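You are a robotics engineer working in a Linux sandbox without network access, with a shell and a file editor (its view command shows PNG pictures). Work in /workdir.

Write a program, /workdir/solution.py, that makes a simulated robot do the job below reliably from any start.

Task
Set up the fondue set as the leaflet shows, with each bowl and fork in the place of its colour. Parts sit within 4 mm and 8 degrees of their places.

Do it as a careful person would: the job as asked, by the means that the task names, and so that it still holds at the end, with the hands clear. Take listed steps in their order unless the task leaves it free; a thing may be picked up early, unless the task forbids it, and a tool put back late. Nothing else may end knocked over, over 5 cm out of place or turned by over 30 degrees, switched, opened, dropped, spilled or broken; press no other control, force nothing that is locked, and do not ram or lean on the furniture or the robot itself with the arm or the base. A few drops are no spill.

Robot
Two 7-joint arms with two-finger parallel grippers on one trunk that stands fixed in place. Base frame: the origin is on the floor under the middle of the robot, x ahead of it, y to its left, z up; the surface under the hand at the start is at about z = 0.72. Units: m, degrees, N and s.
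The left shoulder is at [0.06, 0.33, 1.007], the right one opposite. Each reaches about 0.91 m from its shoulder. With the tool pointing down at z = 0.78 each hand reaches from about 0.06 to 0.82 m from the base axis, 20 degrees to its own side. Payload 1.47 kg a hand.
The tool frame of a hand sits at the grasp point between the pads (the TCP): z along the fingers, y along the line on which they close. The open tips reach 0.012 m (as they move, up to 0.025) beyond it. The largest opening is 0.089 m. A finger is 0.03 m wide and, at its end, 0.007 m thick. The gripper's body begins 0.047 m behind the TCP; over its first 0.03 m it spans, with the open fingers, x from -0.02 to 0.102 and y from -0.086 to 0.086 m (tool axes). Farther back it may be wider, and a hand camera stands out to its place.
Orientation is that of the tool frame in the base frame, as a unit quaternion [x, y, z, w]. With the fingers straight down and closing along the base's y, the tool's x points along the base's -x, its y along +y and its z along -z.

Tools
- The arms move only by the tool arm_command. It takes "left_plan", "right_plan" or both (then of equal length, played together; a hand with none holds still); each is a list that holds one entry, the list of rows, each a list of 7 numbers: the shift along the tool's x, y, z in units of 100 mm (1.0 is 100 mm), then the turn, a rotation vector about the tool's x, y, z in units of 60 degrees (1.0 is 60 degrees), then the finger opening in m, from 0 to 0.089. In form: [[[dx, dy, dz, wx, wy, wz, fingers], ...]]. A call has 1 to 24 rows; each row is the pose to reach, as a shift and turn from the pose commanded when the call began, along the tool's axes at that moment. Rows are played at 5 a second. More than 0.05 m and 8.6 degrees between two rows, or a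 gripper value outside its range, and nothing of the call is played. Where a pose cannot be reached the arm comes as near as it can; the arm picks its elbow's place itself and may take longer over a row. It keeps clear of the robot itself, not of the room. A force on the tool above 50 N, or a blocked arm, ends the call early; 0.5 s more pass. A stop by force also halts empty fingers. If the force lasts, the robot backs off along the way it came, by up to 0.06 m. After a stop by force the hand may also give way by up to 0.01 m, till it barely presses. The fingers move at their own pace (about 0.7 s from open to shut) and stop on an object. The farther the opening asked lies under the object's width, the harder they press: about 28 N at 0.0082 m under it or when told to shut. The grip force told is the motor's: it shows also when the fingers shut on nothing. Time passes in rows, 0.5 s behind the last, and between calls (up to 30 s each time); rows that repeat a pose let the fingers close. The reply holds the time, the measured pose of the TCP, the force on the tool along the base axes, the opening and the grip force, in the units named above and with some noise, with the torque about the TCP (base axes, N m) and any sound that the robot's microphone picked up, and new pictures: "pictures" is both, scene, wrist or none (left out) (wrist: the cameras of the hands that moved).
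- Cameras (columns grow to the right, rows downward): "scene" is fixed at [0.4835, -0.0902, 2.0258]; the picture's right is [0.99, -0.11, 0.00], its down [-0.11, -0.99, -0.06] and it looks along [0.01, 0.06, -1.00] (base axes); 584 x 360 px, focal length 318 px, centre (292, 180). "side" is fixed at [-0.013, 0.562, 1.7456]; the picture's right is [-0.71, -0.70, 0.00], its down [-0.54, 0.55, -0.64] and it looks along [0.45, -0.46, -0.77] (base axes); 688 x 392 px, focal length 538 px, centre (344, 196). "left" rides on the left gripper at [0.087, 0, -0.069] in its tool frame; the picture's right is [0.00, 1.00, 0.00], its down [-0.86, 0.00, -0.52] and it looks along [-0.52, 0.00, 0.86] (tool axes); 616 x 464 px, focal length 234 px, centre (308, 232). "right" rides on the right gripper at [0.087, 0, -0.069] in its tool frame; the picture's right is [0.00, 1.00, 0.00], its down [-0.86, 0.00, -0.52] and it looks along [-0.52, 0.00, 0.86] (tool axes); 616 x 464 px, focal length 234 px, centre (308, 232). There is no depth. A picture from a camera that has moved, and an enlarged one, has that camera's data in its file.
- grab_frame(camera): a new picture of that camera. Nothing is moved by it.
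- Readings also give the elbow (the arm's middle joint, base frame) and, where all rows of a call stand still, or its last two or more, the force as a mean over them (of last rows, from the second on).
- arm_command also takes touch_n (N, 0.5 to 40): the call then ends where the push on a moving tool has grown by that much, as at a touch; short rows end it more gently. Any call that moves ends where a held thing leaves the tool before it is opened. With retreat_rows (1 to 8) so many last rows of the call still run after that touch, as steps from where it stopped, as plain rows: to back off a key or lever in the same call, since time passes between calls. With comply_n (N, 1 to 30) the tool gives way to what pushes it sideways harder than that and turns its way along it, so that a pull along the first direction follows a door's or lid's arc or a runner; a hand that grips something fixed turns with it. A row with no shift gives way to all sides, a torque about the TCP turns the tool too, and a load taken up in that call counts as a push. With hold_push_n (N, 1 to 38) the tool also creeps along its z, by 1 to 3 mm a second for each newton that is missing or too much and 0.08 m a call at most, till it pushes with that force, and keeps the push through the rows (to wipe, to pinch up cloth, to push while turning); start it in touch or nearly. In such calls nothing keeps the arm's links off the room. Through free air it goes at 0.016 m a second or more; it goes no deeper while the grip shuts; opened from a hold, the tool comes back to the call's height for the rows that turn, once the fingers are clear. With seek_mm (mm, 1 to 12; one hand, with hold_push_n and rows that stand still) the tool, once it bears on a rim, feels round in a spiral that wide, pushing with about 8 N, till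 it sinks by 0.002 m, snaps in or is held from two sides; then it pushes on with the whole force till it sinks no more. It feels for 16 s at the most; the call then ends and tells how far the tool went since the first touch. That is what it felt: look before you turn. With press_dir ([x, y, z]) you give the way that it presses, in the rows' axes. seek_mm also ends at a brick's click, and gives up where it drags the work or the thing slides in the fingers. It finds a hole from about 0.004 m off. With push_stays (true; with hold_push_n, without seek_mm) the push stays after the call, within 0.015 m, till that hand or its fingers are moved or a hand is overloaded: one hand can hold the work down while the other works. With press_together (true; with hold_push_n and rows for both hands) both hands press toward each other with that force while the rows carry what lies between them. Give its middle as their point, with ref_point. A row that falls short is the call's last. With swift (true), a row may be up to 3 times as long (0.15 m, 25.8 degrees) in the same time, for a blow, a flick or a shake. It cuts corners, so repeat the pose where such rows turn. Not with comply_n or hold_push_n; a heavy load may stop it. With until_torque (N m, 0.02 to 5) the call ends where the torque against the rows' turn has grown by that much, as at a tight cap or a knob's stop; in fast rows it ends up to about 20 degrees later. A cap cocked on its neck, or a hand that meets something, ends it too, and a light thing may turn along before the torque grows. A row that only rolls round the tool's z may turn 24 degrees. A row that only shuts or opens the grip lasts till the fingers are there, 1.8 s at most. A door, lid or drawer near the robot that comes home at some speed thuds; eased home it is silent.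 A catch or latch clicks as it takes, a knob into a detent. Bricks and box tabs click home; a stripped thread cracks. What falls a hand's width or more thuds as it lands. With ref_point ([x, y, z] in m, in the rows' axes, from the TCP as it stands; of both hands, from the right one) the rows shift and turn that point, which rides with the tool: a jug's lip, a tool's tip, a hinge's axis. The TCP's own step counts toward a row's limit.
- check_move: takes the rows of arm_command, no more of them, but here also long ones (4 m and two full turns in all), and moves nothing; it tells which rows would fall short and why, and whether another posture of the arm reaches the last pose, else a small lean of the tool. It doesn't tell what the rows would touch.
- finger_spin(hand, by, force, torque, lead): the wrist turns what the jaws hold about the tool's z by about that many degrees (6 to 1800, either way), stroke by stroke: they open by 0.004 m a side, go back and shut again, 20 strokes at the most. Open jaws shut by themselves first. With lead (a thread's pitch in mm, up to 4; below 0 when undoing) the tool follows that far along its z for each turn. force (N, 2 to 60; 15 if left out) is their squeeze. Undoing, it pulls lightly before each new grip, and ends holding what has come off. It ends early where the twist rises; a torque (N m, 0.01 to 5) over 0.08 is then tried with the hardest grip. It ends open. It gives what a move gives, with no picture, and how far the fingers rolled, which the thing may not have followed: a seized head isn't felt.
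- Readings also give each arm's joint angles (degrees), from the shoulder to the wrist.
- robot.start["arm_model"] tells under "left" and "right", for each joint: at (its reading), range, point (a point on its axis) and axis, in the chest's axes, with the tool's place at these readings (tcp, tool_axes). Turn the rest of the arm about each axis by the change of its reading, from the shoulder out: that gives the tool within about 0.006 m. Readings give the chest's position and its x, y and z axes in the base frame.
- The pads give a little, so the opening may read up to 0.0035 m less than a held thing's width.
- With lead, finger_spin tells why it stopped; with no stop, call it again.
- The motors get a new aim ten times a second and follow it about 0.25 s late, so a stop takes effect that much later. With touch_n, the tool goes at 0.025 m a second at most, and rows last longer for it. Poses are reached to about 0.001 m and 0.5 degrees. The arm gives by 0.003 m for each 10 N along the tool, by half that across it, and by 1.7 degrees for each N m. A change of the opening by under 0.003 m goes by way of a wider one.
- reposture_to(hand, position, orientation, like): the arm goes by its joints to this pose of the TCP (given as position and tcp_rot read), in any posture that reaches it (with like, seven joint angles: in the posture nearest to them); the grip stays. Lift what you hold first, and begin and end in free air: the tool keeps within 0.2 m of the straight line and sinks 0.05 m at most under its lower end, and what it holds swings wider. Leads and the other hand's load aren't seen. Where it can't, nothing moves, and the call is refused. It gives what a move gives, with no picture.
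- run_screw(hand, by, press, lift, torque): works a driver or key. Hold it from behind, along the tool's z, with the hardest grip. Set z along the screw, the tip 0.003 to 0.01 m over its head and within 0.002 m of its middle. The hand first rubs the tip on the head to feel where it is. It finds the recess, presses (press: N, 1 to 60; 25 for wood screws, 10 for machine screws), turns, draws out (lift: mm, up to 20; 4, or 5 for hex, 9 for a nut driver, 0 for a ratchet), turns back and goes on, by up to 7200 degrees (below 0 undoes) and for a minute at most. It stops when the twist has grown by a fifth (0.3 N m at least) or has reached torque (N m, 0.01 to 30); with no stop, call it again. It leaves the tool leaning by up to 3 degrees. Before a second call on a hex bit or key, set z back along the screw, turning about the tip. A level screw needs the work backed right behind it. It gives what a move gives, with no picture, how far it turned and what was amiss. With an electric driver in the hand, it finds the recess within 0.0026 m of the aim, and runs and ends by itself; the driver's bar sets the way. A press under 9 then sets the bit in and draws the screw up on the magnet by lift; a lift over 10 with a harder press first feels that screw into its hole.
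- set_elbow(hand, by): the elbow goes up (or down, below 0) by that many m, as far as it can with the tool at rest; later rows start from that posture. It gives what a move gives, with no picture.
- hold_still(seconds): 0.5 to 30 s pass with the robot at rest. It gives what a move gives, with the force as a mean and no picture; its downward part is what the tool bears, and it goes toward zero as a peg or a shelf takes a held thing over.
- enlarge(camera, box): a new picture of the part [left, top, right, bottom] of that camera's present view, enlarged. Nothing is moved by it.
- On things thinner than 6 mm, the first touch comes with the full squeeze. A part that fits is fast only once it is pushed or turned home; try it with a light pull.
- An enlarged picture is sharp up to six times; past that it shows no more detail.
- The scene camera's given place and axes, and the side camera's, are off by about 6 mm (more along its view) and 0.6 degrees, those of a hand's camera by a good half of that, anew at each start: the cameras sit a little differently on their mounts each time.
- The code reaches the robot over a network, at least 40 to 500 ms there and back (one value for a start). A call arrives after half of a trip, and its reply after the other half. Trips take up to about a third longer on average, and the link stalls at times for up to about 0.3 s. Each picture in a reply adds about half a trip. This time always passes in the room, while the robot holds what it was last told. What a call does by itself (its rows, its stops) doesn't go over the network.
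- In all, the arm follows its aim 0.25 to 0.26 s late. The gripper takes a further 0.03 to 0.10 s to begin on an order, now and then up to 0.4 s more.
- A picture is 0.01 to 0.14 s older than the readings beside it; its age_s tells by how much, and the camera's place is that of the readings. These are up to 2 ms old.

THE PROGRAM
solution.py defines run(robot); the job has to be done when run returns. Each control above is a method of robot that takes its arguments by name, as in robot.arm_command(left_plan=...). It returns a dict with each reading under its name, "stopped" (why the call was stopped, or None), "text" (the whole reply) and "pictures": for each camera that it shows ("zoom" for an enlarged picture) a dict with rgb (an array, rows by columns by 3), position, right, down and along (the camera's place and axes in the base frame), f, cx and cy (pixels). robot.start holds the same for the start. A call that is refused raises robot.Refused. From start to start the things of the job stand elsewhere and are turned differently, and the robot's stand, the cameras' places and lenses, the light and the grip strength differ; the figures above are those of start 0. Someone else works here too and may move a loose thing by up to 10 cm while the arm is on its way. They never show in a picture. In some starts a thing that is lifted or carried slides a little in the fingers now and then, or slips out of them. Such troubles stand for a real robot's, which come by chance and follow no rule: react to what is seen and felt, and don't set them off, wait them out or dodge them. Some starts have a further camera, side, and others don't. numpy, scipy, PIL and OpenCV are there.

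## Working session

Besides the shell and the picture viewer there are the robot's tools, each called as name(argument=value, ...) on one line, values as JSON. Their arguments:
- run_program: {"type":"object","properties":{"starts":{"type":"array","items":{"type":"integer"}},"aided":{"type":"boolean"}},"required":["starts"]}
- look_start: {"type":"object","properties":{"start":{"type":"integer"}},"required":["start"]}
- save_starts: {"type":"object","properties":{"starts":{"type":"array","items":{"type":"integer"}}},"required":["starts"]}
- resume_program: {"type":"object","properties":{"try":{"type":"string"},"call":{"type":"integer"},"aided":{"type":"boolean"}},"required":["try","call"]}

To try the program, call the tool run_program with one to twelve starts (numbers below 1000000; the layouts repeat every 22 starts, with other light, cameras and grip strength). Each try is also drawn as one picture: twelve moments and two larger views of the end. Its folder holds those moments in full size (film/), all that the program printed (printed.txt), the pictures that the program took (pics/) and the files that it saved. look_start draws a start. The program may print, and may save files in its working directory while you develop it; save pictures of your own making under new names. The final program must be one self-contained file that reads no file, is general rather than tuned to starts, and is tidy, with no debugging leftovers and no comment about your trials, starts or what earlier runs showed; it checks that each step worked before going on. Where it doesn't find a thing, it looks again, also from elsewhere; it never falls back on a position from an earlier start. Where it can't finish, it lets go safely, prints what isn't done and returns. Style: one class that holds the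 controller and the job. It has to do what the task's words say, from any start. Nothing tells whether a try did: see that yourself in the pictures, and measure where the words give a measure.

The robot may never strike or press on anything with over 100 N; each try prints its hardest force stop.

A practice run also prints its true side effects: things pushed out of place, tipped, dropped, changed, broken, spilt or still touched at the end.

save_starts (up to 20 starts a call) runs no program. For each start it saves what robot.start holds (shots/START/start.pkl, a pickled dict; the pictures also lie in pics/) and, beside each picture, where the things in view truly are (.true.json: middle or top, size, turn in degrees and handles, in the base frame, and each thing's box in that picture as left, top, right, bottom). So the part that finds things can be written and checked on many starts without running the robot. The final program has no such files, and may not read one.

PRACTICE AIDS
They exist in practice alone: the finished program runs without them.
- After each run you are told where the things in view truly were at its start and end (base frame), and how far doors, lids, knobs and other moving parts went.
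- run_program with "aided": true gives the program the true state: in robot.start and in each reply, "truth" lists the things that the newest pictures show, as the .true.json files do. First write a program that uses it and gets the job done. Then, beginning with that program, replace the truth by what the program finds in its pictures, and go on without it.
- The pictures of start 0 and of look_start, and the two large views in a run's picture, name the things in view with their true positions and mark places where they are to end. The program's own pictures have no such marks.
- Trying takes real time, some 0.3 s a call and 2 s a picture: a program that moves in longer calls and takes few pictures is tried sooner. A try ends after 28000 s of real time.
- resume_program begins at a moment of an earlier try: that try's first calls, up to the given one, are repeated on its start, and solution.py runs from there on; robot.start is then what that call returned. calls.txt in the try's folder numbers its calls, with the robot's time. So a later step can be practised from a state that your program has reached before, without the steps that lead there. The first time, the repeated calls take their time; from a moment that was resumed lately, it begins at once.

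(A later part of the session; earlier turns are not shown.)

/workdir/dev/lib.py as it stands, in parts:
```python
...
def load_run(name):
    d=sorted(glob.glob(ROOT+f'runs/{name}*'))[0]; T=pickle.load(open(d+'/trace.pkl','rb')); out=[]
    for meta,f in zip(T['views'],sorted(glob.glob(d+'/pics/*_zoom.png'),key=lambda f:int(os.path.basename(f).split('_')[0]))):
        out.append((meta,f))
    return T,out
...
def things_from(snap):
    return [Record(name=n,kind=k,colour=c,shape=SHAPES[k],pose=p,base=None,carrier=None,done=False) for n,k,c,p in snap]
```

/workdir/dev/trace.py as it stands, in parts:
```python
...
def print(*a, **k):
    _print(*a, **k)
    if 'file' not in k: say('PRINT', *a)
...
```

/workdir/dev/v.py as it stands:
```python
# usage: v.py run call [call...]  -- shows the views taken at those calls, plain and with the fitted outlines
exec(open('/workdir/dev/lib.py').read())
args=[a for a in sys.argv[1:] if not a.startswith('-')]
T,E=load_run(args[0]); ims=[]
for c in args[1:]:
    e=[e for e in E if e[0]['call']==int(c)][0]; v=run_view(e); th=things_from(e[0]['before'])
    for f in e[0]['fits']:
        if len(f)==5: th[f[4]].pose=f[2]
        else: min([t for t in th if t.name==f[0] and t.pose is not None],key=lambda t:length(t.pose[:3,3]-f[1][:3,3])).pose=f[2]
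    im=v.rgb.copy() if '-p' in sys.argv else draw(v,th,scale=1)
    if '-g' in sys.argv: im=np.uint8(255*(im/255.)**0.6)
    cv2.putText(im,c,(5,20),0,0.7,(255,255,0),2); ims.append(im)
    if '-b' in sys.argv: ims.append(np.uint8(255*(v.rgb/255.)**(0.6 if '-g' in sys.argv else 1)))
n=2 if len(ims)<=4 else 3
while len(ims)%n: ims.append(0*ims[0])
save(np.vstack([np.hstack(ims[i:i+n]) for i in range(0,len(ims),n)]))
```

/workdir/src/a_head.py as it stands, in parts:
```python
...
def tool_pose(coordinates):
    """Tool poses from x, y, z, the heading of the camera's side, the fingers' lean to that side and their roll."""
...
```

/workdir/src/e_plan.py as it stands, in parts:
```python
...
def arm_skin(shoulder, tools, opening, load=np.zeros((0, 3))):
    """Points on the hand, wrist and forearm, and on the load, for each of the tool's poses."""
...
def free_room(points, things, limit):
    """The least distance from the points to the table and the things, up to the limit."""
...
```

run_program(starts=[0,1,3,4,8,13,16,19], aided=true)

```text
start 0: the program ran to its end; ended at 745 s after 300 calls; force stops 3, the hardest at 57 N; side effects: none; picture: runs/015_start0/film.png
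truly, at the start (base frame, m): fondue board middle [0.543, -0.08, 0.779], turned -1.0 degrees; stand leg middle [0.415, 0.195, 0.768], turned -90.0 degrees; stand leg middle [0.47, 0.195, 0.768], turned -90.0 degrees; stand leg middle [0.525, 0.195, 0.768], turned -90.0 degrees; candle cup middle [0.378, -0.539, 0.732], turned 54.0 degrees; tea light middle [0.311, -0.427, 0.728], turned -75.0 degrees; pot ring middle [0.597, -0.278, 0.744], turned -90.0 degrees; fondue pot middle [0.455, -0.31, 0.758], turned 0.0 degrees; fondue lid middle [0.537, -0.471, 0.75], turned -90.0 degrees; red dip bowl middle [0.499, 0.082, 0.741], turned -45.0 degrees; red fondue fork middle [0.64, 0.245, 0.824], turned -90.0 degrees; yellow dip bowl middle [0.647, 0.408, 0.741], turned -33.0 degrees; yellow fondue fork middle [0.64, 0.345, 0.824], turned -90.0 degrees; green dip bowl middle [0.36, 0.1, 0.741], turned -15.0 degrees; green fondue fork middle [0.64, 0.195, 0.824], turned -90.0 degrees; blue dip bowl middle [0.521, 0.252, 0.749], turned -32.0 degrees
truly, at the end (base frame, m): fondue board middle [0.588, 0.019, 0.779], turned 11.0 degrees; stand leg middle [0.557, -0.029, 0.77], turned -68.0 degrees; stand leg middle [0.583, 0.046, 0.77], turned -68.0 degrees; stand leg middle [0.637, -0.015, 0.77], turned -90.0 degrees; candle cup middle [0.591, -0.001, 0.744], turned 62.0 degrees; tea light middle [0.592, -0.001, 0.756], turned -61.0 degrees; pot ring middle [0.593, -0.001, 0.807], turned -108.0 degrees; fondue pot middle [0.455, -0.31, 0.758], turned 0.0 degrees; fondue lid middle [0.537, -0.471, 0.75], turned -90.0 degrees; red dip bowl middle [0.49, -0.064, 0.753], turned -36.0 degrees; red fondue fork middle [0.64, 0.245, 0.824], turned -90.0 degrees; yellow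 dip bowl middle [0.473, 0.019, 0.753], turned 70.0 degrees; yellow fondue fork middle [0.64, 0.345, 0.824], turned -90.0 degrees; green dip bowl middle [0.694, 0.061, 0.753], turned -14.0 degrees; green fondue fork middle [0.64, 0.195, 0.824], turned -90.0 degrees; blue dip bowl middle [0.709, -0.022, 0.753], turned -4.0 degrees
Setback: the blue fork is not where it was.
Setback: the right hand found no way.
Setback: the right hand found no way.
Setback: the right hand found no way.
Setback: the right hand found no way.
Setback: the right hand found no way.
Setback: the right hand found no way.
Setback: the right hand found no way.
Setback: the right hand found no way.
Setback: the right hand found no way.
Setback: the right hand found no way.
Setback: the right hand found no way.
Setback: the right hand found no way.
Setback: the right hand found no way.
Stopped: the blue fork could not be set in its place.
Not done: blue fork, green fork, yellow fork, red fork, pot, lid.

start 1: the program ran to its end; ended at 798 s after 283 calls; force stops 0; side effects: none; picture: runs/015_start1/film.png
truly, at the start (base frame, m): fondue board middle [0.574, -0.119, 0.779], turned 178.0 degrees; stand leg middle [0.515, 0.095, 0.768], turned -90.0 degrees; stand leg middle [0.57, 0.095, 0.768], turned -90.0 degrees; stand leg middle [0.625, 0.095, 0.768], turned -90.0 degrees; candle cup middle [0.433, -0.426, 0.732], turned 109.0 degrees; tea light middle [0.576, -0.582, 0.733], turned 180.0 degrees; pot ring middle [0.701, -0.371, 0.744], turned -87.0 degrees; fondue pot middle [0.561, -0.411, 0.758], turned 3.0 degrees; fondue lid middle [0.709, -0.499, 0.757], turned -87.0 degrees; red dip bowl middle [0.43, 0.226, 0.741], turned 118.0 degrees; red fondue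 fork middle [0.74, 0.145, 0.824], turned -90.0 degrees; yellow dip bowl middle [0.839, 0.191, 0.741], turned -4.0 degrees; yellow fondue fork middle [0.74, 0.245, 0.824], turned -90.0 degrees; green dip bowl middle [0.678, 0.264, 0.749], turned 176.0 degrees; green fondue fork middle [0.74, 0.095, 0.824], turned -90.0 degrees; blue dip bowl middle [0.423, 0.132, 0.741], turned -44.0 degrees
truly, at the end (base frame, m): fondue board middle [0.574, -0.119, 0.779], turned 178.0 degrees; stand leg middle [0.534, -0.075, 0.77], turned -92.0 degrees; stand leg middle [0.573, -0.146, 0.77], turned -91.0 degrees; stand leg middle [0.616, -0.077, 0.77], turned -94.0 degrees; candle cup middle [0.575, -0.1, 0.744], turned 107.0 degrees; tea light middle [0.575, -0.1, 0.756], turned -170.0 degrees; pot ring middle [0.575, -0.1, 0.804], turned -62.0 degrees; fondue pot middle [0.561, -0.411, 0.758], turned 3.0 degrees; fondue lid middle [0.709, -0.499, 0.757], turned -87.0 degrees; red dip bowl middle [0.687, -0.062, 0.753], turned 116.0 degrees; red fondue fork middle [0.74, 0.145, 0.824], turned -90.0 degrees; yellow dip bowl middle [0.685, -0.145, 0.753], turned -35.0 degrees; yellow fondue fork middle [0.74, 0.245, 0.824], turned -90.0 degrees; green dip bowl middle [0.461, -0.138, 0.753], turned 124.0 degrees; green fondue fork middle [0.74, 0.095, 0.824], turned -90.0 degrees; blue dip bowl middle [0.463, -0.055, 0.753], turned -46.0 degrees
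Setback: the blue fork does not go where it should.
Setback: no hand can bring the blue fork to its place.
Setback: no hand can bring the blue fork to its place.
Setback: no hand can bring the blue fork to its place.
Setback: no hand can bring the blue fork to its place.
Setback: no hand can bring the blue fork to its place.
Setback: no hand can bring the blue fork to its place.
Setback: no hand can bring the blue fork to its place.
Setback: no hand can bring the blue fork to its place.
Setback: no hand can bring the blue fork to its place.
Setback: no hand can bring the blue fork to its place.
Setback: no hand can bring the blue fork to its place.
Setback: no hand can bring the blue fork to its place.
Setback: no hand can bring the blue fork to its place.
Stopped: the blue fork could not be set in its place.
Not done: blue fork, green fork, yellow fork, red fork, pot, lid.

start 3: the program ran to its end; ended at 920 s after 352 calls; force stops 0; side effects: none; picture: runs/015_start3/film.png
truly, at the start (base frame, m): fondue board middle [0.645, -0.08, 0.779], turned -90.0 degrees; stand leg middle [0.553, 0.148, 0.768], turned -82.0 degrees; stand leg middle [0.607, 0.156, 0.768], turned -82.0 degrees; stand leg middle [0.661, 0.164, 0.768], turned -82.0 degrees; candle cup middle [0.43, -0.539, 0.732], turned 22.0 degrees; tea light middle [0.789, -0.227, 0.728], turned -98.0 degrees; pot ring middle [0.699, -0.341, 0.744], turned -93.0 degrees; fondue pot middle [0.429, -0.125, 0.75], turned -145.0 degrees; fondue lid middle [0.461, -0.33, 0.746], turned 148.0 degrees; red dip bowl middle [0.446, 0.289, 0.741], turned 29.0 degrees; red fondue fork middle [0.768, 0.229, 0.824], turned -82.0 degrees; yellow dip bowl middle [0.439, 0.092, 0.741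], turned 86.0 degrees; yellow fondue fork middle [0.755, 0.328, 0.824], turned -82.0 degrees; green dip bowl middle [0.618, 0.332, 0.749], turned 91.0 degrees; green fondue fork middle [0.775, 0.18, 0.824], turned -82.0 degrees; blue dip bowl middle [0.645, 0.259, 0.749], turned 85.0 degrees
truly, at the end (base frame, m): fondue board middle [0.645, -0.08, 0.779], turned -90.0 degrees; stand leg middle [0.602, -0.039, 0.77], turned -80.0 degrees; stand leg middle [0.602, -0.121, 0.77], turned -80.0 degrees; stand leg middle [0.672, -0.08, 0.77], turned -120.0 degrees; candle cup middle [0.625, -0.079, 0.744], turned 23.0 degrees; tea light middle [0.624, -0.079, 0.756], turned -78.0 degrees; pot ring middle [0.625, -0.08, 0.804], turned -90.0 degrees; fondue pot middle [0.429, -0.125, 0.75], turned -145.0 degrees; fondue lid middle [0.461, -0.33, 0.746], turned 148.0 degrees; red dip bowl middle [0.584, 0.032, 0.753], turned 30.0 degrees; red fondue fork middle [0.419, -0.088, 0.727], turned 75.0 degrees; yellow dip bowl middle [0.666, 0.032, 0.753], turned 115.0 degrees; yellow fondue fork middle [0.73, -0.055, 0.83], turned -85.0 degrees; green dip bowl middle [0.667, -0.192, 0.753], turned 101.0 degrees; green fondue fork middle [0.73, -0.103, 0.83], turned -90.0 degrees; blue dip bowl middle [0.583, -0.192, 0.753], turned 85.0 degrees
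Setback: the green bowl does not go where it should.
Setback: the red fork does not go where it should.
Setback: no hand can bring the red fork to its place.
Setback: no hand can bring the red fork to its place.
Setback: no hand can bring the red fork to its place.
Setback: no hand can bring the red fork to its place.
Setback: no hand can bring the red fork to its place.
Setback: no hand can bring the red fork to its place.
Setback: no hand can bring the red fork to its place.
Setback: no hand can bring the red fork to its place.
Setback: no hand can bring the red fork to its place.
Setback: no hand can bring the red fork to its place.
Setback: no hand can bring the red fork to its place.
Setback: no hand can bring the red fork to its place.
Setback: no hand can bring the red fork to its place.
Stopped: the red fork could not be set in its place.
Not done: red fork, pot, lid.

start 4: the program ran to its end; ended at 1118 s after 418 calls; force stops 0; side effects: none; picture: runs/015_start4/film.png
truly, at the start (base frame, m): fondue board middle [0.667, -0.126, 0.779], turned -95.0 degrees; stand leg middle [0.515, 0.095, 0.768], turned -90.0 degrees; stand leg middle [0.57, 0.095, 0.768], turned -90.0 degrees; stand leg middle [0.625, 0.095, 0.768], turned -90.0 degrees; candle cup middle [0.453, -0.203, 0.732], turned -58.0 degrees; tea light middle [0.578, -0.658, 0.728], turned 14.0 degrees; pot ring middle [0.71, -0.383, 0.744], turned -86.0 degrees; fondue pot middle [0.57, -0.424, 0.758], turned 4.0 degrees; fondue lid middle [0.769, -0.554, 0.754], turned 73.0 degrees; red dip bowl middle [0.718, 0.312, 0.741], turned 147.0 degrees; red fondue fork middle [0.74, 0.145, 0.824], turned -90.0 degrees; yellow dip bowl middle [0.449, -0.049, 0.741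], turned 39.0 degrees; yellow fondue fork middle [0.74, 0.245, 0.824], turned -90.0 degrees; green dip bowl middle [0.855, 0.244, 0.741], turned -37.0 degrees; green fondue fork middle [0.74, 0.095, 0.824], turned -90.0 degrees; blue dip bowl middle [0.438, 0.224, 0.741], turned 60.0 degrees
truly, at the end (base frame, m): fondue board middle [0.665, -0.13, 0.779], turned -95.0 degrees; stand leg middle [0.619, -0.167, 0.77], turned -86.0 degrees; stand leg middle [0.626, -0.085, 0.77], turned -92.0 degrees; stand leg middle [0.692, -0.133, 0.77], turned -95.0 degrees; candle cup middle [0.646, -0.127, 0.744], turned -7.0 degrees; tea light middle [0.646, -0.127, 0.756], turned 20.0 degrees; pot ring middle [0.646, -0.128, 0.804], turned -95.0 degrees; fondue pot middle [0.616, -0.124, 0.831], turned -95.0 degrees; fondue lid middle [0.648, -0.127, 0.875], turned 65.0 degrees; red dip bowl middle [0.613, -0.013, 0.753], turned 152.0 degrees; red fondue fork middle [0.757, -0.065, 0.83], turned -95.0 degrees; yellow dip bowl middle [0.698, -0.02, 0.753], turned 95.0 degrees; yellow fondue fork middle [0.752, -0.113, 0.83], turned -93.0 degrees; green dip bowl middle [0.678, -0.244, 0.753], turned -31.0 degrees; green fondue fork middle [0.747, -0.161, 0.83], turned -95.0 degrees; blue dip bowl middle [0.593, -0.235, 0.753], turned 65.0 degrees
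Setback: the cup does not go where it should.
Setback: the yellow bowl slipped out of the fingers.
The fondue set is set up.

start 8: the program ran to its end; ended at 387 s after 124 calls; force stops 0; side effects: none; picture: runs/015_start8/film.png
truly, at the start (base frame, m): fondue board middle [0.591, -0.108, 0.779], turned 4.0 degrees; stand leg middle [0.486, 0.062, 0.768], turned -90.0 degrees; stand leg middle [0.541, 0.061, 0.768], turned -90.0 degrees; stand leg middle [0.596, 0.061, 0.768], turned -90.0 degrees; candle cup middle [0.555, -0.595, 0.732], turned -95.0 degrees; tea light middle [0.591, -0.513, 0.736], turned 25.0 degrees; pot ring middle [0.663, -0.334, 0.744], turned -93.0 degrees; fondue pot middle [0.442, -0.417, 0.758], turned -163.0 degrees; fondue lid middle [0.727, -0.518, 0.75], turned -20.0 degrees; red dip bowl middle [0.743, 0.291, 0.741], turned -2.0 degrees; red fondue fork middle [0.711, 0.111, 0.824], turned -90.0 degrees; yellow dip bowl middle [0.497, 0.152, 0.749], turned -34.0 degrees; yellow fondue fork middle [0.711, 0.211, 0.824], turned -90.0 degrees; green dip bowl middle [0.463, 0.298, 0.741], turned 93.0 degrees; green fondue fork middle [0.711, 0.061, 0.824], turned -90.0 degrees; blue dip bowl middle [0.635, 0.233, 0.749], turned -102.0 degrees
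truly, at the end (base frame, m): fondue board middle [0.591, -0.108, 0.779], turned 4.0 degrees; stand leg middle [0.418, -0.135, 0.726], turned -167.0 degrees; stand leg middle [0.541, 0.061, 0.768], turned -90.0 degrees; stand leg middle [0.59, -0.082, 0.77], turned 92.0 degrees; candle cup middle [0.593, -0.129, 0.744], turned -91.0 degrees; tea light middle [0.593, -0.129, 0.756], turned 18.0 degrees; pot ring middle [0.663, -0.334, 0.744], turned -93.0 degrees; fondue pot middle [0.442, -0.417, 0.758], turned -163.0 degrees; fondue lid middle [0.727, -0.518, 0.75], turned -20.0 degrees; red dip bowl middle [0.743, 0.291, 0.741], turned -2.0 degrees; red fondue fork middle [0.711, 0.111, 0.824], turned -90.0 degrees; yellow dip bowl middle [0.497, 0.152, 0.749], turned -34.0 degrees; yellow fondue fork middle [0.711, 0.21, 0.824], turned -90.0 degrees; green dip bowl middle [0.463, 0.298, 0.741], turned 93.0 degrees; green fondue fork middle [0.711, 0.061, 0.824], turned -90.0 degrees; blue dip bowl middle [0.635, 0.233, 0.749], turned -102.0 degrees
Setback: the leg does not go where it should.
Setback: the leg slipped out of the fingers.
Setback: no hand can bring the leg to its place.
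Setback: no hand can bring the leg to its place.
Setback: no hand can bring the leg to its place.
Setback: no hand can bring the leg to its place.
Setback: no hand can bring the leg to its place.
Setback: no hand can bring the leg to its place.
Setback: no hand can bring the leg to its place.
Setback: no hand can bring the leg to its place.
Setback: no hand can bring the leg to its place.
Setback: no hand can bring the leg to its place.
Setback: no hand can bring the leg to its place.
Setback: no hand can bring the leg to its place.
Setback: no hand can bring the leg to its place.
Stopped: the leg could not be set in its place.
Not done: leg, leg, ring, blue bowl, green bowl, yellow bowl, red bowl, blue fork, green fork, yellow fork, red fork, pot, lid.

start 13: the program ran to its end; ended at 671 s after 220 calls; force stops 0; side effects: none; picture: runs/015_start13/film.png
truly, at the start (base frame, m): fondue board middle [0.639, -0.12, 0.779], turned -94.0 degrees; stand leg middle [0.515, 0.095, 0.768], turned -90.0 degrees; stand leg middle [0.57, 0.095, 0.768], turned -90.0 degrees; stand leg middle [0.625, 0.095, 0.768], turned -90.0 degrees; candle cup middle [0.454, -0.247, 0.732], turned -5.0 degrees; tea light middle [0.542, -0.669, 0.728], turned 76.0 degrees; pot ring middle [0.697, -0.378, 0.744], turned -90.0 degrees; fondue pot middle [0.5, -0.52, 0.758], turned -93.0 degrees; fondue lid middle [0.731, -0.529, 0.757], turned -13.0 degrees; red dip bowl middle [0.509, 0.292, 0.746], turned 11.0 degrees; red fondue fork middle [0.74, 0.145, 0.824], turned -90.0 degrees; yellow dip bowl middle [0.453, -0.101, 0.741], turned -164.0 degrees; yellow fondue fork middle [0.74, 0.245, 0.824], turned -90.0 degrees; green dip bowl middle [0.415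, 0.199, 0.741], turned 136.0 degrees; green fondue fork middle [0.74, 0.095, 0.824], turned -90.0 degrees; blue dip bowl middle [0.457, -0.017, 0.741], turned -95.0 degrees
truly, at the end (base frame, m): fondue board middle [0.638, -0.12, 0.779], turned -94.0 degrees; stand leg middle [0.592, -0.159, 0.77], turned -94.0 degrees; stand leg middle [0.597, -0.077, 0.77], turned -94.0 degrees; stand leg middle [0.665, -0.122, 0.77], turned -93.0 degrees; candle cup middle [0.619, -0.119, 0.744], turned -8.0 degrees; tea light middle [0.62, -0.118, 0.756], turned 72.0 degrees; pot ring middle [0.619, -0.119, 0.804], turned -93.0 degrees; fondue pot middle [0.5, -0.52, 0.758], turned -93.0 degrees; fondue lid middle [0.731, -0.529, 0.757], turned -13.0 degrees; red dip bowl middle [0.583, -0.005, 0.753], turned 4.0 degrees; red fondue fork middle [0.74, 0.145, 0.824], turned -90.0 degrees; yellow dip bowl middle [0.667, -0.01, 0.753], turned -158.0 degrees; yellow fondue fork middle [0.74, 0.245, 0.824], turned -90.0 degrees; green dip bowl middle [0.653, -0.234, 0.753], turned 134.0 degrees; green fondue fork middle [0.74, 0.095, 0.824], turned -90.0 degrees; blue dip bowl middle [0.57, -0.228, 0.753], turned -98.0 degrees
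Setback: the blue fork is not where it was.
Setback: no hand can bring the blue fork to its place.
Setback: no hand can bring the blue fork to its place.
Setback: no hand can bring the blue fork to its place.
Setback: no hand can bring the blue fork to its place.
Setback: no hand can bring the blue fork to its place.
Setback: no hand can bring the blue fork to its place.
Setback: no hand can bring the blue fork to its place.
Setback: no hand can bring the blue fork to its place.
Setback: no hand can bring the blue fork to its place.
Setback: no hand can bring the blue fork to its place.
Setback: no hand can bring the blue fork to its place.
Setback: no hand can bring the blue fork to its place.
Stopped: the blue fork could not be set in its place.
Not done: blue fork, green fork, yellow fork, red fork, pot, lid.

start 16: the program ran to its end; ended at 647 s after 230 calls; force stops 0; side effects: none; picture: runs/015_start16/film.png
truly, at the start (base frame, m): fondue board middle [0.676, -0.132, 0.779], turned 95.0 degrees; stand leg middle [0.515, 0.095, 0.768], turned -90.0 degrees; stand leg middle [0.57, 0.095, 0.768], turned -90.0 degrees; stand leg middle [0.625, 0.095, 0.768], turned -90.0 degrees; candle cup middle [0.496, -0.144, 0.732], turned 43.0 degrees; tea light middle [0.413, -0.381, 0.728], turned 105.0 degrees; pot ring middle [0.692, -0.384, 0.744], turned -85.0 degrees; fondue pot middle [0.55, -0.483, 0.758], turned 176.0 degrees; fondue lid middle [0.753, -0.578, 0.75], turned 32.0 degrees; red dip bowl middle [0.492, 0.309, 0.741], turned -132.0 degrees; red fondue fork middle [0.74, 0.145, 0.824], turned -90.0 degrees; yellow dip bowl middle [0.851, 0.264, 0.741], turned -99.0 degrees; yellow fondue fork middle [0.74, 0.245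, 0.824], turned -90.0 degrees; green dip bowl middle [0.648, 0.251, 0.749], turned -94.0 degrees; green fondue fork middle [0.74, 0.095, 0.824], turned -90.0 degrees; blue dip bowl middle [0.408, 0.149, 0.741], turned 123.0 degrees
truly, at the end (base frame, m): fondue board middle [0.676, -0.132, 0.779], turned 95.0 degrees; stand leg middle [0.716, -0.088, 0.77], turned -85.0 degrees; stand leg middle [0.723, -0.169, 0.77], turned -86.0 degrees; stand leg middle [0.649, -0.135, 0.77], turned -96.0 degrees; candle cup middle [0.696, -0.13, 0.744], turned 67.0 degrees; tea light middle [0.696, -0.13, 0.756], turned 100.0 degrees; pot ring middle [0.696, -0.131, 0.804], turned -26.0 degrees; fondue pot middle [0.55, -0.483, 0.758], turned 176.0 degrees; fondue lid middle [0.753, -0.578, 0.75], turned 32.0 degrees; red dip bowl middle [0.492, 0.309, 0.741], turned -132.0 degrees; red fondue fork middle [0.74, 0.145, 0.824], turned -90.0 degrees; yellow dip bowl middle [0.851, 0.264, 0.741], turned -99.0 degrees; yellow fondue fork middle [0.74, 0.245, 0.824], turned -90.0 degrees; green dip bowl middle [0.645, -0.021, 0.753], turned -68.0 degrees; green fondue fork middle [0.74, 0.095, 0.824], turned -90.0 degrees; blue dip bowl middle [0.729, -0.016, 0.753], turned 178.0 degrees
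solution.py:1450: UserWarning: Gimbal lock detected. Setting third angle to zero since it is not possible to uniquely determine all angles.
  if after: after(self, r, *a, **k)
Setback: the yellow bowl is not where it was.
Setback: no hand can bring the yellow bowl to its place.
Setback: no hand can bring the yellow bowl to its place.
Setback: no hand can bring the yellow bowl to its place.
Setback: no hand can bring the yellow bowl to its place.
Setback: no hand can bring the yellow bowl to its place.
Setback: no hand can bring the yellow bowl to its place.
Setback: no hand can bring the yellow bowl to its place.
Setback: no hand can bring the yellow bowl to its place.
Setback: no hand can bring the yellow bowl to its place.
Setback: no hand can bring the yellow bowl to its place.
Setback: no hand can bring the yellow bowl to its place.
Setback: no hand can bring the yellow bowl to its place.
Setback: no hand can bring the yellow bowl to its place.
Stopped: the yellow bowl could not be set in its place.
Not done: yellow bowl, red bowl, blue fork, green fork, yellow fork, red fork, pot, lid.

start 19: the program ran to its end; ended at 820 s after 349 calls; force stops 0; side effects: none; picture: runs/015_start19/film.png
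truly, at the start (base frame, m): fondue board middle [0.53, -0.028, 0.779], turned -88.0 degrees; stand leg middle [0.415, 0.195, 0.768], turned -90.0 degrees; stand leg middle [0.47, 0.195, 0.768], turned -90.0 degrees; stand leg middle [0.525, 0.195, 0.768], turned -90.0 degrees; candle cup middle [0.373, -0.44, 0.737], turned -107.0 degrees; tea light middle [0.474, -0.247, 0.736], turned -115.0 degrees; pot ring middle [0.597, -0.278, 0.744], turned -90.0 degrees; fondue pot middle [0.373, -0.293, 0.756], turned 179.0 degrees; fondue lid middle [0.6, -0.478, 0.75], turned -163.0 degrees; red dip bowl middle [0.82, 0.199, 0.741], turned 102.0 degrees; red fondue fork middle [0.64, 0.245, 0.824], turned -90.0 degrees; yellow dip bowl middle [0.567, 0.256, 0.749], turned -84.0 degrees; yellow fondue fork middle [0.64, 0.345, 0.824], turned -90.0 degrees; green dip bowl middle [0.325, 0.329, 0.741], turned -102.0 degrees; green fondue fork middle [0.64, 0.195, 0.824], turned -90.0 degrees; blue dip bowl middle [0.338, 0.1, 0.741], turned 123.0 degrees
truly, at the end (base frame, m): fondue board middle [0.53, -0.03, 0.779], turned -87.0 degrees; stand leg middle [0.489, -0.073, 0.77], turned -87.0 degrees; stand leg middle [0.485, 0.009, 0.77], turned -90.0 degrees; stand leg middle [0.557, -0.029, 0.77], turned -97.0 degrees; candle cup middle [0.511, -0.03, 0.744], turned -104.0 degrees; tea light middle [0.511, -0.03, 0.756], turned -111.0 degrees; pot ring middle [0.51, -0.031, 0.804], turned -87.0 degrees; fondue pot middle [0.373, -0.293, 0.756], turned 179.0 degrees; fondue lid middle [0.6, -0.478, 0.75], turned -163.0 degrees; red dip bowl middle [0.82, 0.199, 0.741], turned 102.0 degrees; red fondue fork middle [0.64, 0.245, 0.824], turned -90.0 degrees;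 yellow dip bowl middle [0.567, 0.256, 0.749], turned -84.0 degrees; yellow fondue fork middle [0.64, 0.345, 0.824], turned -90.0 degrees; green dip bowl middle [0.325, 0.329, 0.741], turned -102.0 degrees; green fondue fork middle [0.64, 0.195, 0.824], turned -90.0 degrees; blue dip bowl middle [0.474, -0.145, 0.753], turned 125.0 degrees
Setback: the cup slipped out of the fingers.
Setback: the cup slipped out of the fingers.
Setback: the green bowl is not where it was.
Setback: no hand can bring the green bowl to its place.
Setback: no hand can bring the green bowl to its place.
Setback: no hand can bring the green bowl to its place.
Setback: no hand can bring the green bowl to its place.
Setback: no hand can bring the green bowl to its place.
Setback: no hand can bring the green bowl to its place.
Setback: no hand can bring the green bowl to its place.
Setback: no hand can bring the green bowl to its place.
Setback: no hand can bring the green bowl to its place.
Setback: no hand can bring the green bowl to its place.
Setback: no hand can bring the green bowl to its place.
Setback: no hand can bring the green bowl to its place.
Setback: no hand can bring the green bowl to its place.
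Stopped: the green bowl could not be set in its place.
Not done: green bowl, yellow bowl, red bowl, blue fork, green fork, yellow fork, red fork, pot, lid.
```

```bash
cd /workdir; cat > dev/lg.sh <<'E'
#!/bin/bash
# usage: lg.sh run from to [m]  (m: with moves)
f=$(ls -d /workdir/runs/$1|head -1)/log.txt
awk -F'[[ ]' -v a=$2 -v b=$3 '$2>=a && $2<=b' $f | { if [ -z "$4" ]; then grep -v '\]    [lr] n'; else cat; fi; } | sed -E 's/np.float64\(([-0-9]*)[^)]*\)/\1/g; s/STOP stopped in row ([0-9]+) \([a-z]* hand\): the force on the tool ch.*/TOUCH r\1/; s/ +/ /g; s/\[ /[/g; s/ \]/]/g; s/^\[([0-9]+) [0-9]+s\]/\1/; s/ yaw [-0-9.]+//g; s/ cpu [0-9]+//; s/accept //; s/0\.([0-9]{3})[0-9]/.\1/g; s/ true tilt/ t/' | uniq | cut -c1-${W:-170}
E
grep -n "STOP" runs/015_start0/log.txt | grep -v "force on the tool ch" | cut -c1-330; grep "board" runs/015_start0/log.txt | grep accept | awk '{print $1,$6,$0}' | sed -E 's/ +/ /g; s/^\[([0-9]+) ([0-9.]+) .*\| err/\1 \2/; s/true.*//' | tr '\n' ';' | cut -c1-900
```

```text
296:[221 567s]    r n12  at [0.5921 0.0466 0.8369] [139.1 -19.3  -2.9] miss [  9.7 -26.4  44.2] 5.1 w 29.3 F [0.5, -4.3, 2.9] el 14 STOP stopped in row 10 (right hand): the force on the tool passed its limit at 57 N (the readings are from after the stop); the commanded pose is now the measured one [36.0, 40.0, 6.0, 85.0, -29.0, 
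298:[223 571s]    r n4  at [0.5995 0.0552 0.8353] [141.4 -20.3  -2.7] miss [ 17.1 -17.8  42.6] 3.3 w 29.3 F [0.1, -4.7, 1.5] el 3 STOP stopped in row 3 (right hand): the force on the tool passed its limit at 54 N (the readings are from after the stop); the commanded pose is now the measured one [40.0, 41.0, 2.0, 83.0, -26.0, 52.
300:[225 573s]    r n6  at [0.6053 0.0558 0.8281] [141.6 -20.7  -2.9] miss [ 22.9 -17.2  35.4] 3.3 w 28.3 F [-1.6, -7.2, 3.0] el 7 STOP stopped in row 5 (right hand): the force on the tool passed its limit at 50 N (the readings are from after the stop); the commanded pose is now the measured one [39.0, 43.0, 2.0, 82.0, -27.0, 52
304:[227 575s]    r n6  at [0.605  0.057  0.8271] [141.2 -19.5  -3.9] miss [ 22.6 -16.   34.4] 4.1 w 26.2 F [0.5, -9.9, 13.3] el 7 STOP stopped in row 6 (right hand): the arm was blocked (hand on something outside); the commanded pose is now the measured one [38.0, 42.0, 3.0, 82.0, -27.0, 50.0, -85.0]
306:[229 584s]    r n6  at [0.6072 0.0587 0.8286] [140.8 -19.9  -4.4] miss [ 24.8 -14.3  35.9] 4.7 w 26.5 F [1.5, -6.7, 1.9] el 2 STOP stopped in row 6 (right hand): the arm was blocked (hand on something outside); the commanded pose is now the measured one [40.0, 42.0, 1.0, 82.0, -26.0, 50.0, -85.0]
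308:[231 587s]    r n6  at [0.6067 0.0598 0.8283] [140.8 -19.5  -4. ] miss [ 24.3 -13.2  35.6] 4.4 w 26.3 F [1.5, -5.6, 1.7] el 1 STOP stopped in row 6 (right hand): the arm was blocked (hand on something outside); the commanded pose is now the measured one [39.0, 43.0, 2.0, 82.0, -26.0, 51.0, -86.0]
312:[233 590s]    r n6  at [0.6058 0.0609 0.8286] [140.7 -19.3  -4.3] miss [ 23.4 -12.1  35.9] 4.7 w 26.3 F [-1.4, -7.2, 2.7] el 5 STOP stopped in row 6 (right hand): the arm was blocked (hand on something outside); the commanded pose is now the measured one [39.0, 43.0, 2.0, 82.0, -26.0, 50.0, -85.0]
314:[235 598s]    r n6  at [0.6057 0.0613 0.8291] [140.9 -19.3  -4.7] miss [ 23.3 -11.7  36.4] 4.8 w 25.5 F [-1.0, -6.9, 3.9] el 6 STOP stopped in row 6 (right hand): the arm was blocked (hand on something outside); the commanded pose is now the measured one [38.0, 42.0, 3.0, 82.0, -26.0, 50.0, -85.0]
316:[237 601s]    r n6  at [0.6049 0.062  0.8278] [140.8 -19.3  -4.1] miss [ 22.5 -11.   35.1] 4.5 w 26.1 F [-0.2, -7.6, 2.2] el 5 STOP stopped in row 6 (right hand): the arm was blocked (hand on something outside); the commanded pose is now the measured one [40.0, 43.0, 2.0, 82.0, -25.0, 51.0, -86.0]
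320:[239 604s]    r n6  at [0.6045 0.0624 0.8278] [140.8 -19.3  -4.5] miss [ 22.1 -10.6  35.1] 4.7 w 25.8 F [-2.7, -7.5, 2.7] el 4 STOP stopped in row 6 (right hand): the arm was blocked (hand on something outside); the commanded pose is now the measured one [39.0, 43.0, 2.0, 82.0, -26.0, 50.0, -85.0]
322:[241 612s]    r n6  at [0.6038 0.0628 0.8279] [140.7 -19.5  -4.6] miss [ 21.4 -10.2  35.2] 4.8 w 25.6 F [-2.8, -8.5, 5.7] el 5 STOP stopped in row 6 (right hand): the arm was blocked (hand on something outside); the commanded pose is now the measured one [39.0, 42.0, 2.0, 82.0, -26.0, 50.0, -85.0]
324:[243 615s]    r n6  at [0.6035 0.0635 0.8277] [141.2 -19.6  -4.1] miss [21.1 -9.5 35. ] 4.3 w 25.7 F [-1.8, -9.1, 3.6] el 7 STOP stopped in row 6 (right hand): the arm was blocked (hand on something outside); the commanded pose is now the measured one [39.0, 43.0, 3.0, 82.0, -27.0, 51.0, -85.0]
328:[245 618s]    r n6  at [0.6035 0.0639 0.8275] [141.  -19.5  -4.3] miss [21.1 -9.1 34.8] 4.5 w 25.6 F [-2.0, -10.0, 2.9] el 7 STOP stopped in row 6 (right hand): the arm was blocked (hand on something outside); the commanded pose is now the measured one [38.0, 43.0, 3.0, 82.0, -27.0, 51.0, -85.0]
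330:[247 627s]    r n6  at [0.6035 0.064  0.8276] [141.2 -19.4  -4.4] miss [21.1 -9.  34.9] 4.5 w 25.6 F [-2.2, -9.1, 5.5] el 5 STOP stopped in row 6 (right hand): the arm was blocked (hand on something outside); the commanded pose is now the measured one [39.0, 43.0, 2.0, 82.0, -26.0, 50.0, -86.0]
336:[251 632s]    r n6  at [0.6035 0.0653 0.8277] [141.3 -19.7  -4.2] miss [21.1 -7.7 35. ] 4.3 w 25.7 F [0.4, -8.7, 3.0] el 5 STOP stopped in row 6 (right hand): the arm was blocked (hand on something outside); the commanded pose is now the measured one [39.0, 43.0, 3.0, 82.0, -26.0, 51.0, -85.0]
338:[253 640s]    r n6  at [0.6023 0.0649 0.8271] [140.8 -19.3  -4.7] miss [19.9 -8.1 34.4] 4.9 w 26.2 F [-1.8, -6.3, 3.2] el 8 STOP stopped in row 6 (right hand): the arm was blocked (hand on something outside); the commanded pose is now the measured one [39.0, 42.0, 3.0, 82.0, -27.0, 50.0, -84.0]
340:[255 644s]    r n6  at [0.6024 0.0652 0.8274] [141.1 -19.5  -4.5] miss [20.  -7.8 34.7] 4.6 w 25.7 F [-2.1, -9.3, 3.3] el 3 STOP stopped in row 6 (right hand): the arm was blocked (hand on something outside); the commanded pose is now the measured one [40.0, 43.0, 2.0, 82.0, -26.0, 50.0, -85.0]
348:[261 657s]    r n6  at [0.603  0.0662 0.8278] [141.7 -19.7  -4. ] miss [20.6 -6.8 35.1] 3.9 w 25.8 F [0.6, -9.2, 2.6] el 5 STOP stopped in row 6 (right hand): the arm was blocked (hand on something outside); the commanded pose is now the measured one [39.0, 43.0, 3.0, 81.0, -27.0, 51.0, -85.0]
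354:[265 668s]    r n6  at [0.6018 0.0662 0.8272] [141.5 -19.7  -4.5] miss [19.4 -6.8 34.5] 4.4 w 26.7 F [1.6, -5.3, 1.4] el 4 STOP stopped in row 6 (right hand): the arm was blocked (hand on something outside); the commanded pose is now the measured one [40.0, 42.0, 1.0, 82.0, -26.0, 50.0, -85.0]
364:[273 683s]    r n6  at [0.6019 0.0668 0.8278] [141.5 -19.6  -4.2] miss [19.5 -6.2 35.1] 4.2 w 26.0 F [0.1, -7.7, 3.0] el 8 STOP stopped in row 6 (right hand): the arm was blocked (hand on something outside); the commanded pose is now the measured one [39.0, 43.0, 3.0, 82.0, -27.0, 51.0, -85.0]
17 0.48 [-3.6 -3.6 -0. ] ;50 0.81 [ 0.6 -0.8 -0. ] ;52 0.84 [ 0.6 -0.8 -0. ] ;66 0.85 [ 0.3 -0.7 -0. ] ;81 0.73 [ 0.6 -1. -0. ] ;83 0.73 [ 0.7 -0.9 0. ] ;97 0.83 [ 0.5 -0.9 0. ] ;111 0.86 [ 0.6 -0.8 0. ] ;124 0.76 [ 0.1 -0.8 0. ] ;138 0.84 [ 0.6 -0.3 0. ] ;153 0.68 [ 0.4 -0.6 0. ] ;172 0.74 [-0. -0.7 0. ] ;187 0.69 [ 0.6 -0.4 0. ] ;202 0.57 [ 0.7 -0.6 0. ] ;204 0.37 [ 0.2 -0.8 0. ] ;
```

```bash
cd /workdir; W=150 dev/lg.sh 015_start0 0 40 | cut -c1-120; echo; W=150 dev/lg.sh 015_start0 205 221 m; export OMP_NUM_THREADS=1; python dev/v.py 015_start0 $(grep "accept blue fork" runs/015_start0/log.txt | sed -E 's/^\[([0-9]+).*/\1/' | tail -2 | tr '\n' ' ') -b
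```

```text
1 reposture_to None
2 reposture_to None
17 board OK 0.48 moved [.539 -.083 0.779] tilt 0.0 | err [-3.6 -3.6 -0.] t 0
33 leaflet OK 0.74 moved [.819 0.073 .845] tilt 0.5
33 rack OK 0.65 moved [0.525 .269 0.776] tilt 0.0
38 pot OK 0.76 moved [.455 -.310 .758] tilt 0.5 | err [0.1 -0.1 0.5] t 0
38 blue fork OK 0.69 moved [0.64 .294 .824] tilt 0.1
38 seat blue fork rack False
38 green fork OK 0.72 moved [.639 .194 .824] tilt 0.1 | err [-0.2 -0.2 0.6] t 0
38 seat green fork rack False
38 yellow fork OK 0.59 moved [.639 .344 .824] tilt 0.2 | err [-0.2 -0.1 0.1] t 0
38 seat yellow fork rack False
38 red fork OK 0.60 moved [.639 .244 .824] tilt 0.1 | err [-0.2 -0.3 0.2] t 0
38 seat red fork rack False
38 ring OK 0.83 moved [.597 -.278 .743] tilt 0.2 | err [0.1 -0.4 -0.2] t 0
38 lid OK 0.71 moved [0.537 -.471 .749] tilt 12.7 | err [0. -0.4 -0.7] t 12
38 leg OK 0.80 moved [.469 .194 .768] tilt 0.0 | err [-0.3 -0.2 0.9] t 0
38 seat leg rack False
38 leg OK 0.78 moved [.414 .194 .768] tilt 0.0 | err [-0.3 -0.3 0.9] t 0
38 seat leg rack False
38 leg OK 0.75 moved [.524 .194 .768] tilt 0.0 | err [-0.1 -0.3 0.9] t 0
38 seat leg rack False
38 blue bowl OK 0.86 moved [.520 .251 .748] tilt 0.4 | err [-0.2 -0.4 -0.4] t 0
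38 green bowl OK 0.65 moved [0.36 .100 0.741] tilt 0.3 | err [-0. 0.3 -0.] t 0
38 yellow bowl OK 0.68 moved [.646 .407 .740] tilt 0.7 | err [-0.1 -0.4 -0.1] t 0
38 red bowl OK 0.76 moved [.498 .081 .740] tilt 0.3 | err [-0.1 -0.4 -0.3] t 0
38 cup OK 0.68 moved [.378 -0.538 .737] tilt 14.0 | err [0.4 1. 5.9] t 0
38 tea light OK 0.86 moved [.310 -0.427 .727] tilt 5.9 | err [-0.1 -0. -0.3] t 0
38 tray OK 0.82 moved [.524 -.340 0.73] tilt 0.0
38 mounts [array([-2.53, -4.61, -7.9 , 0.22, -0.04, -0.07]), array([-1.77, 0.15, -0.31, 0.25, -0.07, -0.41])]
38 PLAN cup right lean -20 width 45 cost 0.41 to ('board', (0, 0, 12), 10)

205 l n4 T4 at [.589 .009 1.0084] [-9.9 34.4 -1.2] miss [-0.2 0.2 0.6] 0.3 w 12.7 F [-0.1, 0.4, 0.1] el 50 
206 l n22 T4 at [.589 0.009 .972] [-9.9 34.4 -1.2] miss [-0.1 -0.2 60.] 0.3 w 12.7 F [0.4, 0.6, 0.7] el 54 TOUCH r10
207 l n7 SEEK at [.593 .012 .916] [-5.7 40.3 -6.1] miss [3.5 3.1 -56.2] 7.1 w 12.7 F [0.8, 0.5, 0.0] el 44 
207 set_in True left 0.8
208 l n3 at [.593 .012 .916] [-5.7 39.8 -6.1] miss [0.1 -0. 0.] 0.5 w 26.7 F [1.2, 0.6, -1.0] el 46 heard=thud 
209 l n7 at [.594 .015 .973] [-5.7 40.3 -6.1] miss [0.2 -0.8 0.5] 0.0 w 26.7 F [0.4, -0.2, 0.8] el 39 
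210 blue fork FAILED 0.00 moved [0.3 -2.7 -0.] [6.168e-01 4.000e-04 8.300e-01] tilt 0.0
210 PRINT Setback: the blue fork is not where it was.
211 l n9 at [.536 .048 1.0289] [-30.1 20.1 0.1] miss [-0.7 -1.3 0.3] 0.4 w 88.7 F [0.0, -0.1, 1.4] el 2 
213 l n14 at [0.506 .201 .855] [-70.5 30. 0.2] miss [0.1 1.4 0.2] 0.2 w 88.7 F [-0.4, 0.2, -0.1] el 13 
215 l n24 at [.444 .036 .913] [34.5 30.4 0.3] miss [1.7 -0. -0.3] 0.5 w 88.7 F [0.3, -0.6, -0.2] el 262 
216 l n2 at [0.442 0.036 .913] [34.6 29.7 0.2] miss [-1. -0.2 -0.3] 0.4 w 88.7 F [0.3, 0.1, -0.1] el 263 
217 blue fork OK 0.71 moved [.540 .103 .727] tilt 90.2
217 spot_anyhow blue fork True
217 PLAN blue fork right lean -70 width 13 cost 0.99 to [0.233 0.1 0.726]
218 l n24 at [.338 .513 1.1019] [30.3 2.2 -0.5] miss [-0.3 2.7 -2.2] 0.6 w 88.7 F [-0.8, -0.2, 0.1] el 33 
219 l n4 at [.329 .549 1.1198] [29.9 0.2 0.3] miss [-0.3 -0.9 -0.2] 0.4 w 88.7 F [-1.0, -1.1, 0.3] el 20 
220 r n24 at [.510 -.101 .885] [1.062e+02 -1.460e+01 -1.000e-01] miss [-0.9 0.3 0.6] 0.5 w 27.0 F [0.5, -0.2, 0.5] el 5 
221 r n12 at [.592 .046 .836] [139.1 -19.3 -2.9] miss [9.7 -26.4 44.2] 5.1 w 29.3 F [0.5, -4.3, 2.9] el 14 STOP stopped in row 10 (right hand): the fo
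```

View /tmp/m.png

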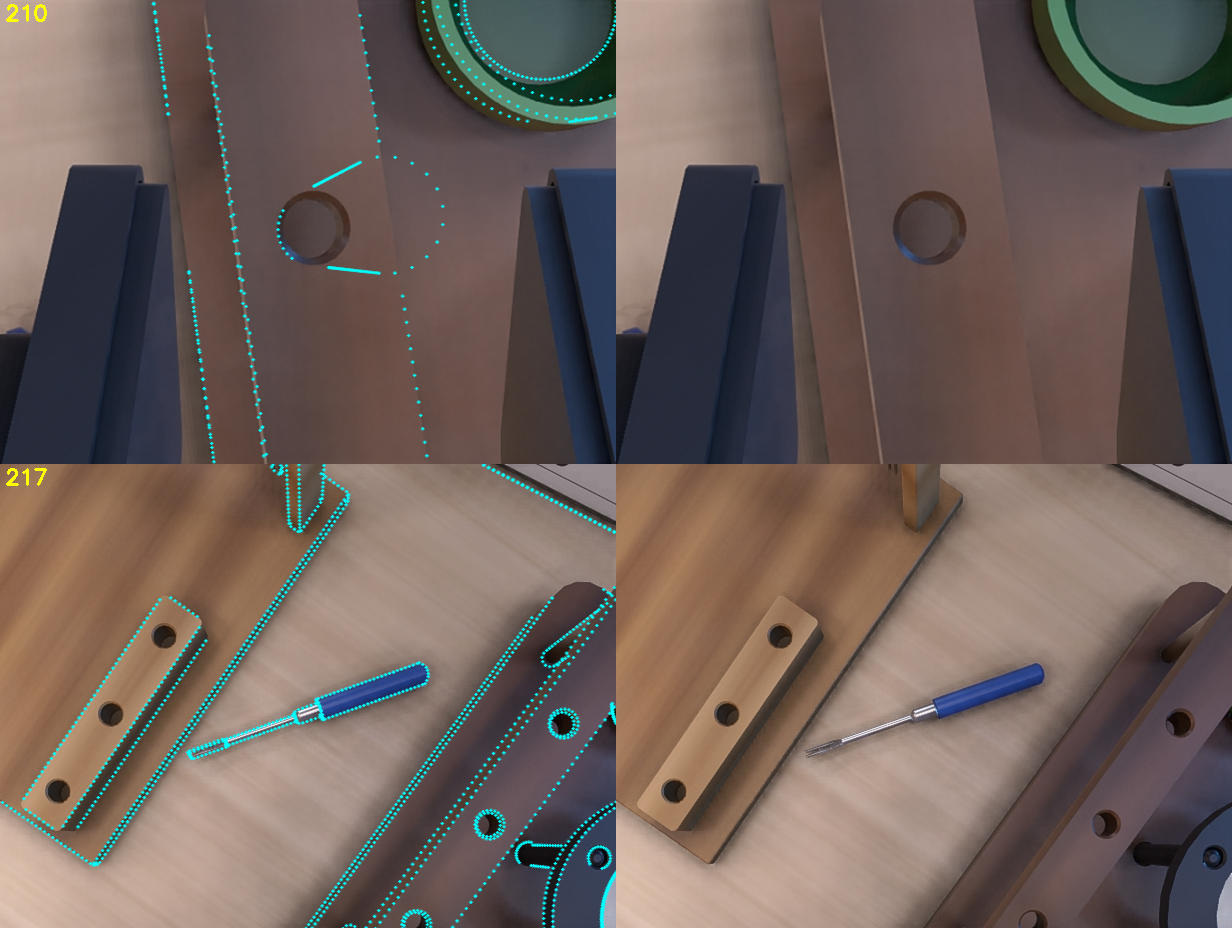

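```bash
cd /workdir; W=150 dev/lg.sh 015_start0 196 204 m; export OMP_NUM_THREADS=1; cat > /tmp/t.py <<'E'
exec(open('/workdir/dev/lib.py').read())
T,E=load_run('015_start0'); e=[e for e in E if e[0]['call']==217][0]; th=things_from(e[0]['before']); 
for f in e[0]['fits']: th[f[4]].pose=f[2]
th=[t for t in th if t.pose is not None]; sh=np.array([0.06,-0.33,1.007])
for c in ([.510,-.101,.885,106,-14.6,0],[.55,-.02,.86,123,-17,0],[.592,.046,.836,139.1,-19.3,-2.9],[.582,.073,.792,144,-20,0]):
    P=arm_skin(sh,tool_pose([c]),0.027); print([(t.name,round(free_room(P,[t],0.05)*1000)) for t in th if free_room(P,[t],0.05)<0.03])
print([(m['call'],[t['centre'] for t in m['truth'] if 'board' in t['name']]) for m,f in E[-9:]])
E
python /tmp/t.py; python dev/v.py 015_start0 202 204 -b; python - <<'E'
import cv2,numpy as np
a=cv2.imread('/tmp/m.png'); import glob
fs=sorted(glob.glob('/workdir/runs/015_start0/film/*')); print(len(fs),[f.split('/')[-1] for f in fs][-8:])
E
```

```text
196 l n2 at [.640 .295 .939] [-99.9 10.1 -0.1] miss [0.7 -0.9 -0.2] 0.1 w 26.8 F [-0.2, 0.4, -0.1] el 144 
197 l n6 T4 at [.640 0.298 .894] [-99.9 10.1 -0.1] miss [0.3 1.4 0.7] 0.1 w 26.8 F [0.4, -0.3, -0.6] el 158 
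198 l n3 at [.640 .297 .894] [-99.9 10.1 -0.1] miss [0. -0.1 0.1] 0.0 w 12.7 F [0.4, 0.1, 0.0] el 159 
199 l n13 T20 at [.639 .296 1.0037] [-99.9 10.1 -0.1] miss [-0.2 -1. -1.5] 0.0 w 12.7 F [0.2, 0.2, 0.1] el 130 
200 l n24 at [.553 0.136 1.009] [-45.6 9.8 0.1] miss [-0.2 1. 0.6] 0.3 w 12.7 F [0.0, -0.9, 0.1] el 62 
201 l n18 at [.613 .002 1.0109] [-10.8 10.1 -0.1] miss [-0.9 -1.6 -0.3] 0.2 w 12.7 F [-0.2, 0.0, -0.5] el 79 
202 blue fork OK 0.66 moved [-13.4 2.8 -22.1] [.602 .004 .918] tilt 23.3
202 board OK 0.57 moved [0.1 -0.2 0.] [.543 -.080 0.779] tilt 0.0 | err [0.7 -0.6 0.] t 0
203 l n8 at [0.592 .009 1.0307] [-9.5 33.5 -1.2] miss [1.2 0.5 0.8] 0.1 w 12.7 F [1.0, -0.8, -0.9] el 41 
204 blue fork OK 0.75 moved [-0.6 0.4 2.7] [.616 .003 .944] tilt 0.8
204 board OK 0.37 moved [-0.4 -0.2 0.] [.543 -.080 0.779] tilt 0.0 | err [0.2 -0.8 0.] t 0
[]
[('board', -6), ('ring', 29)]
[('board', 2)]
[('board', 6)]
[(187, [[0.543, -0.08, 0.779]]), (192, [[0.543, -0.08, 0.779]]), (195, [[0.543, -0.08, 0.779]]), (202, [[0.543, -0.08, 0.779]]), (204, [[0.543, -0.08, 0.779]]), (210, [[0.543, -0.08, 0.779]]), (212, [[0.543, -0.08, 0.779]]), (214, [[0.543, -0.08, 0.779]]), (217, [[0.543, -0.08, 0.779]])]
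12 ['04_179s.png', '05_234s.png', '06_279s.png', '07_345s.png', '08_410s.png', '09_512s.png', '10_601s.png', '11_745s.png']
```

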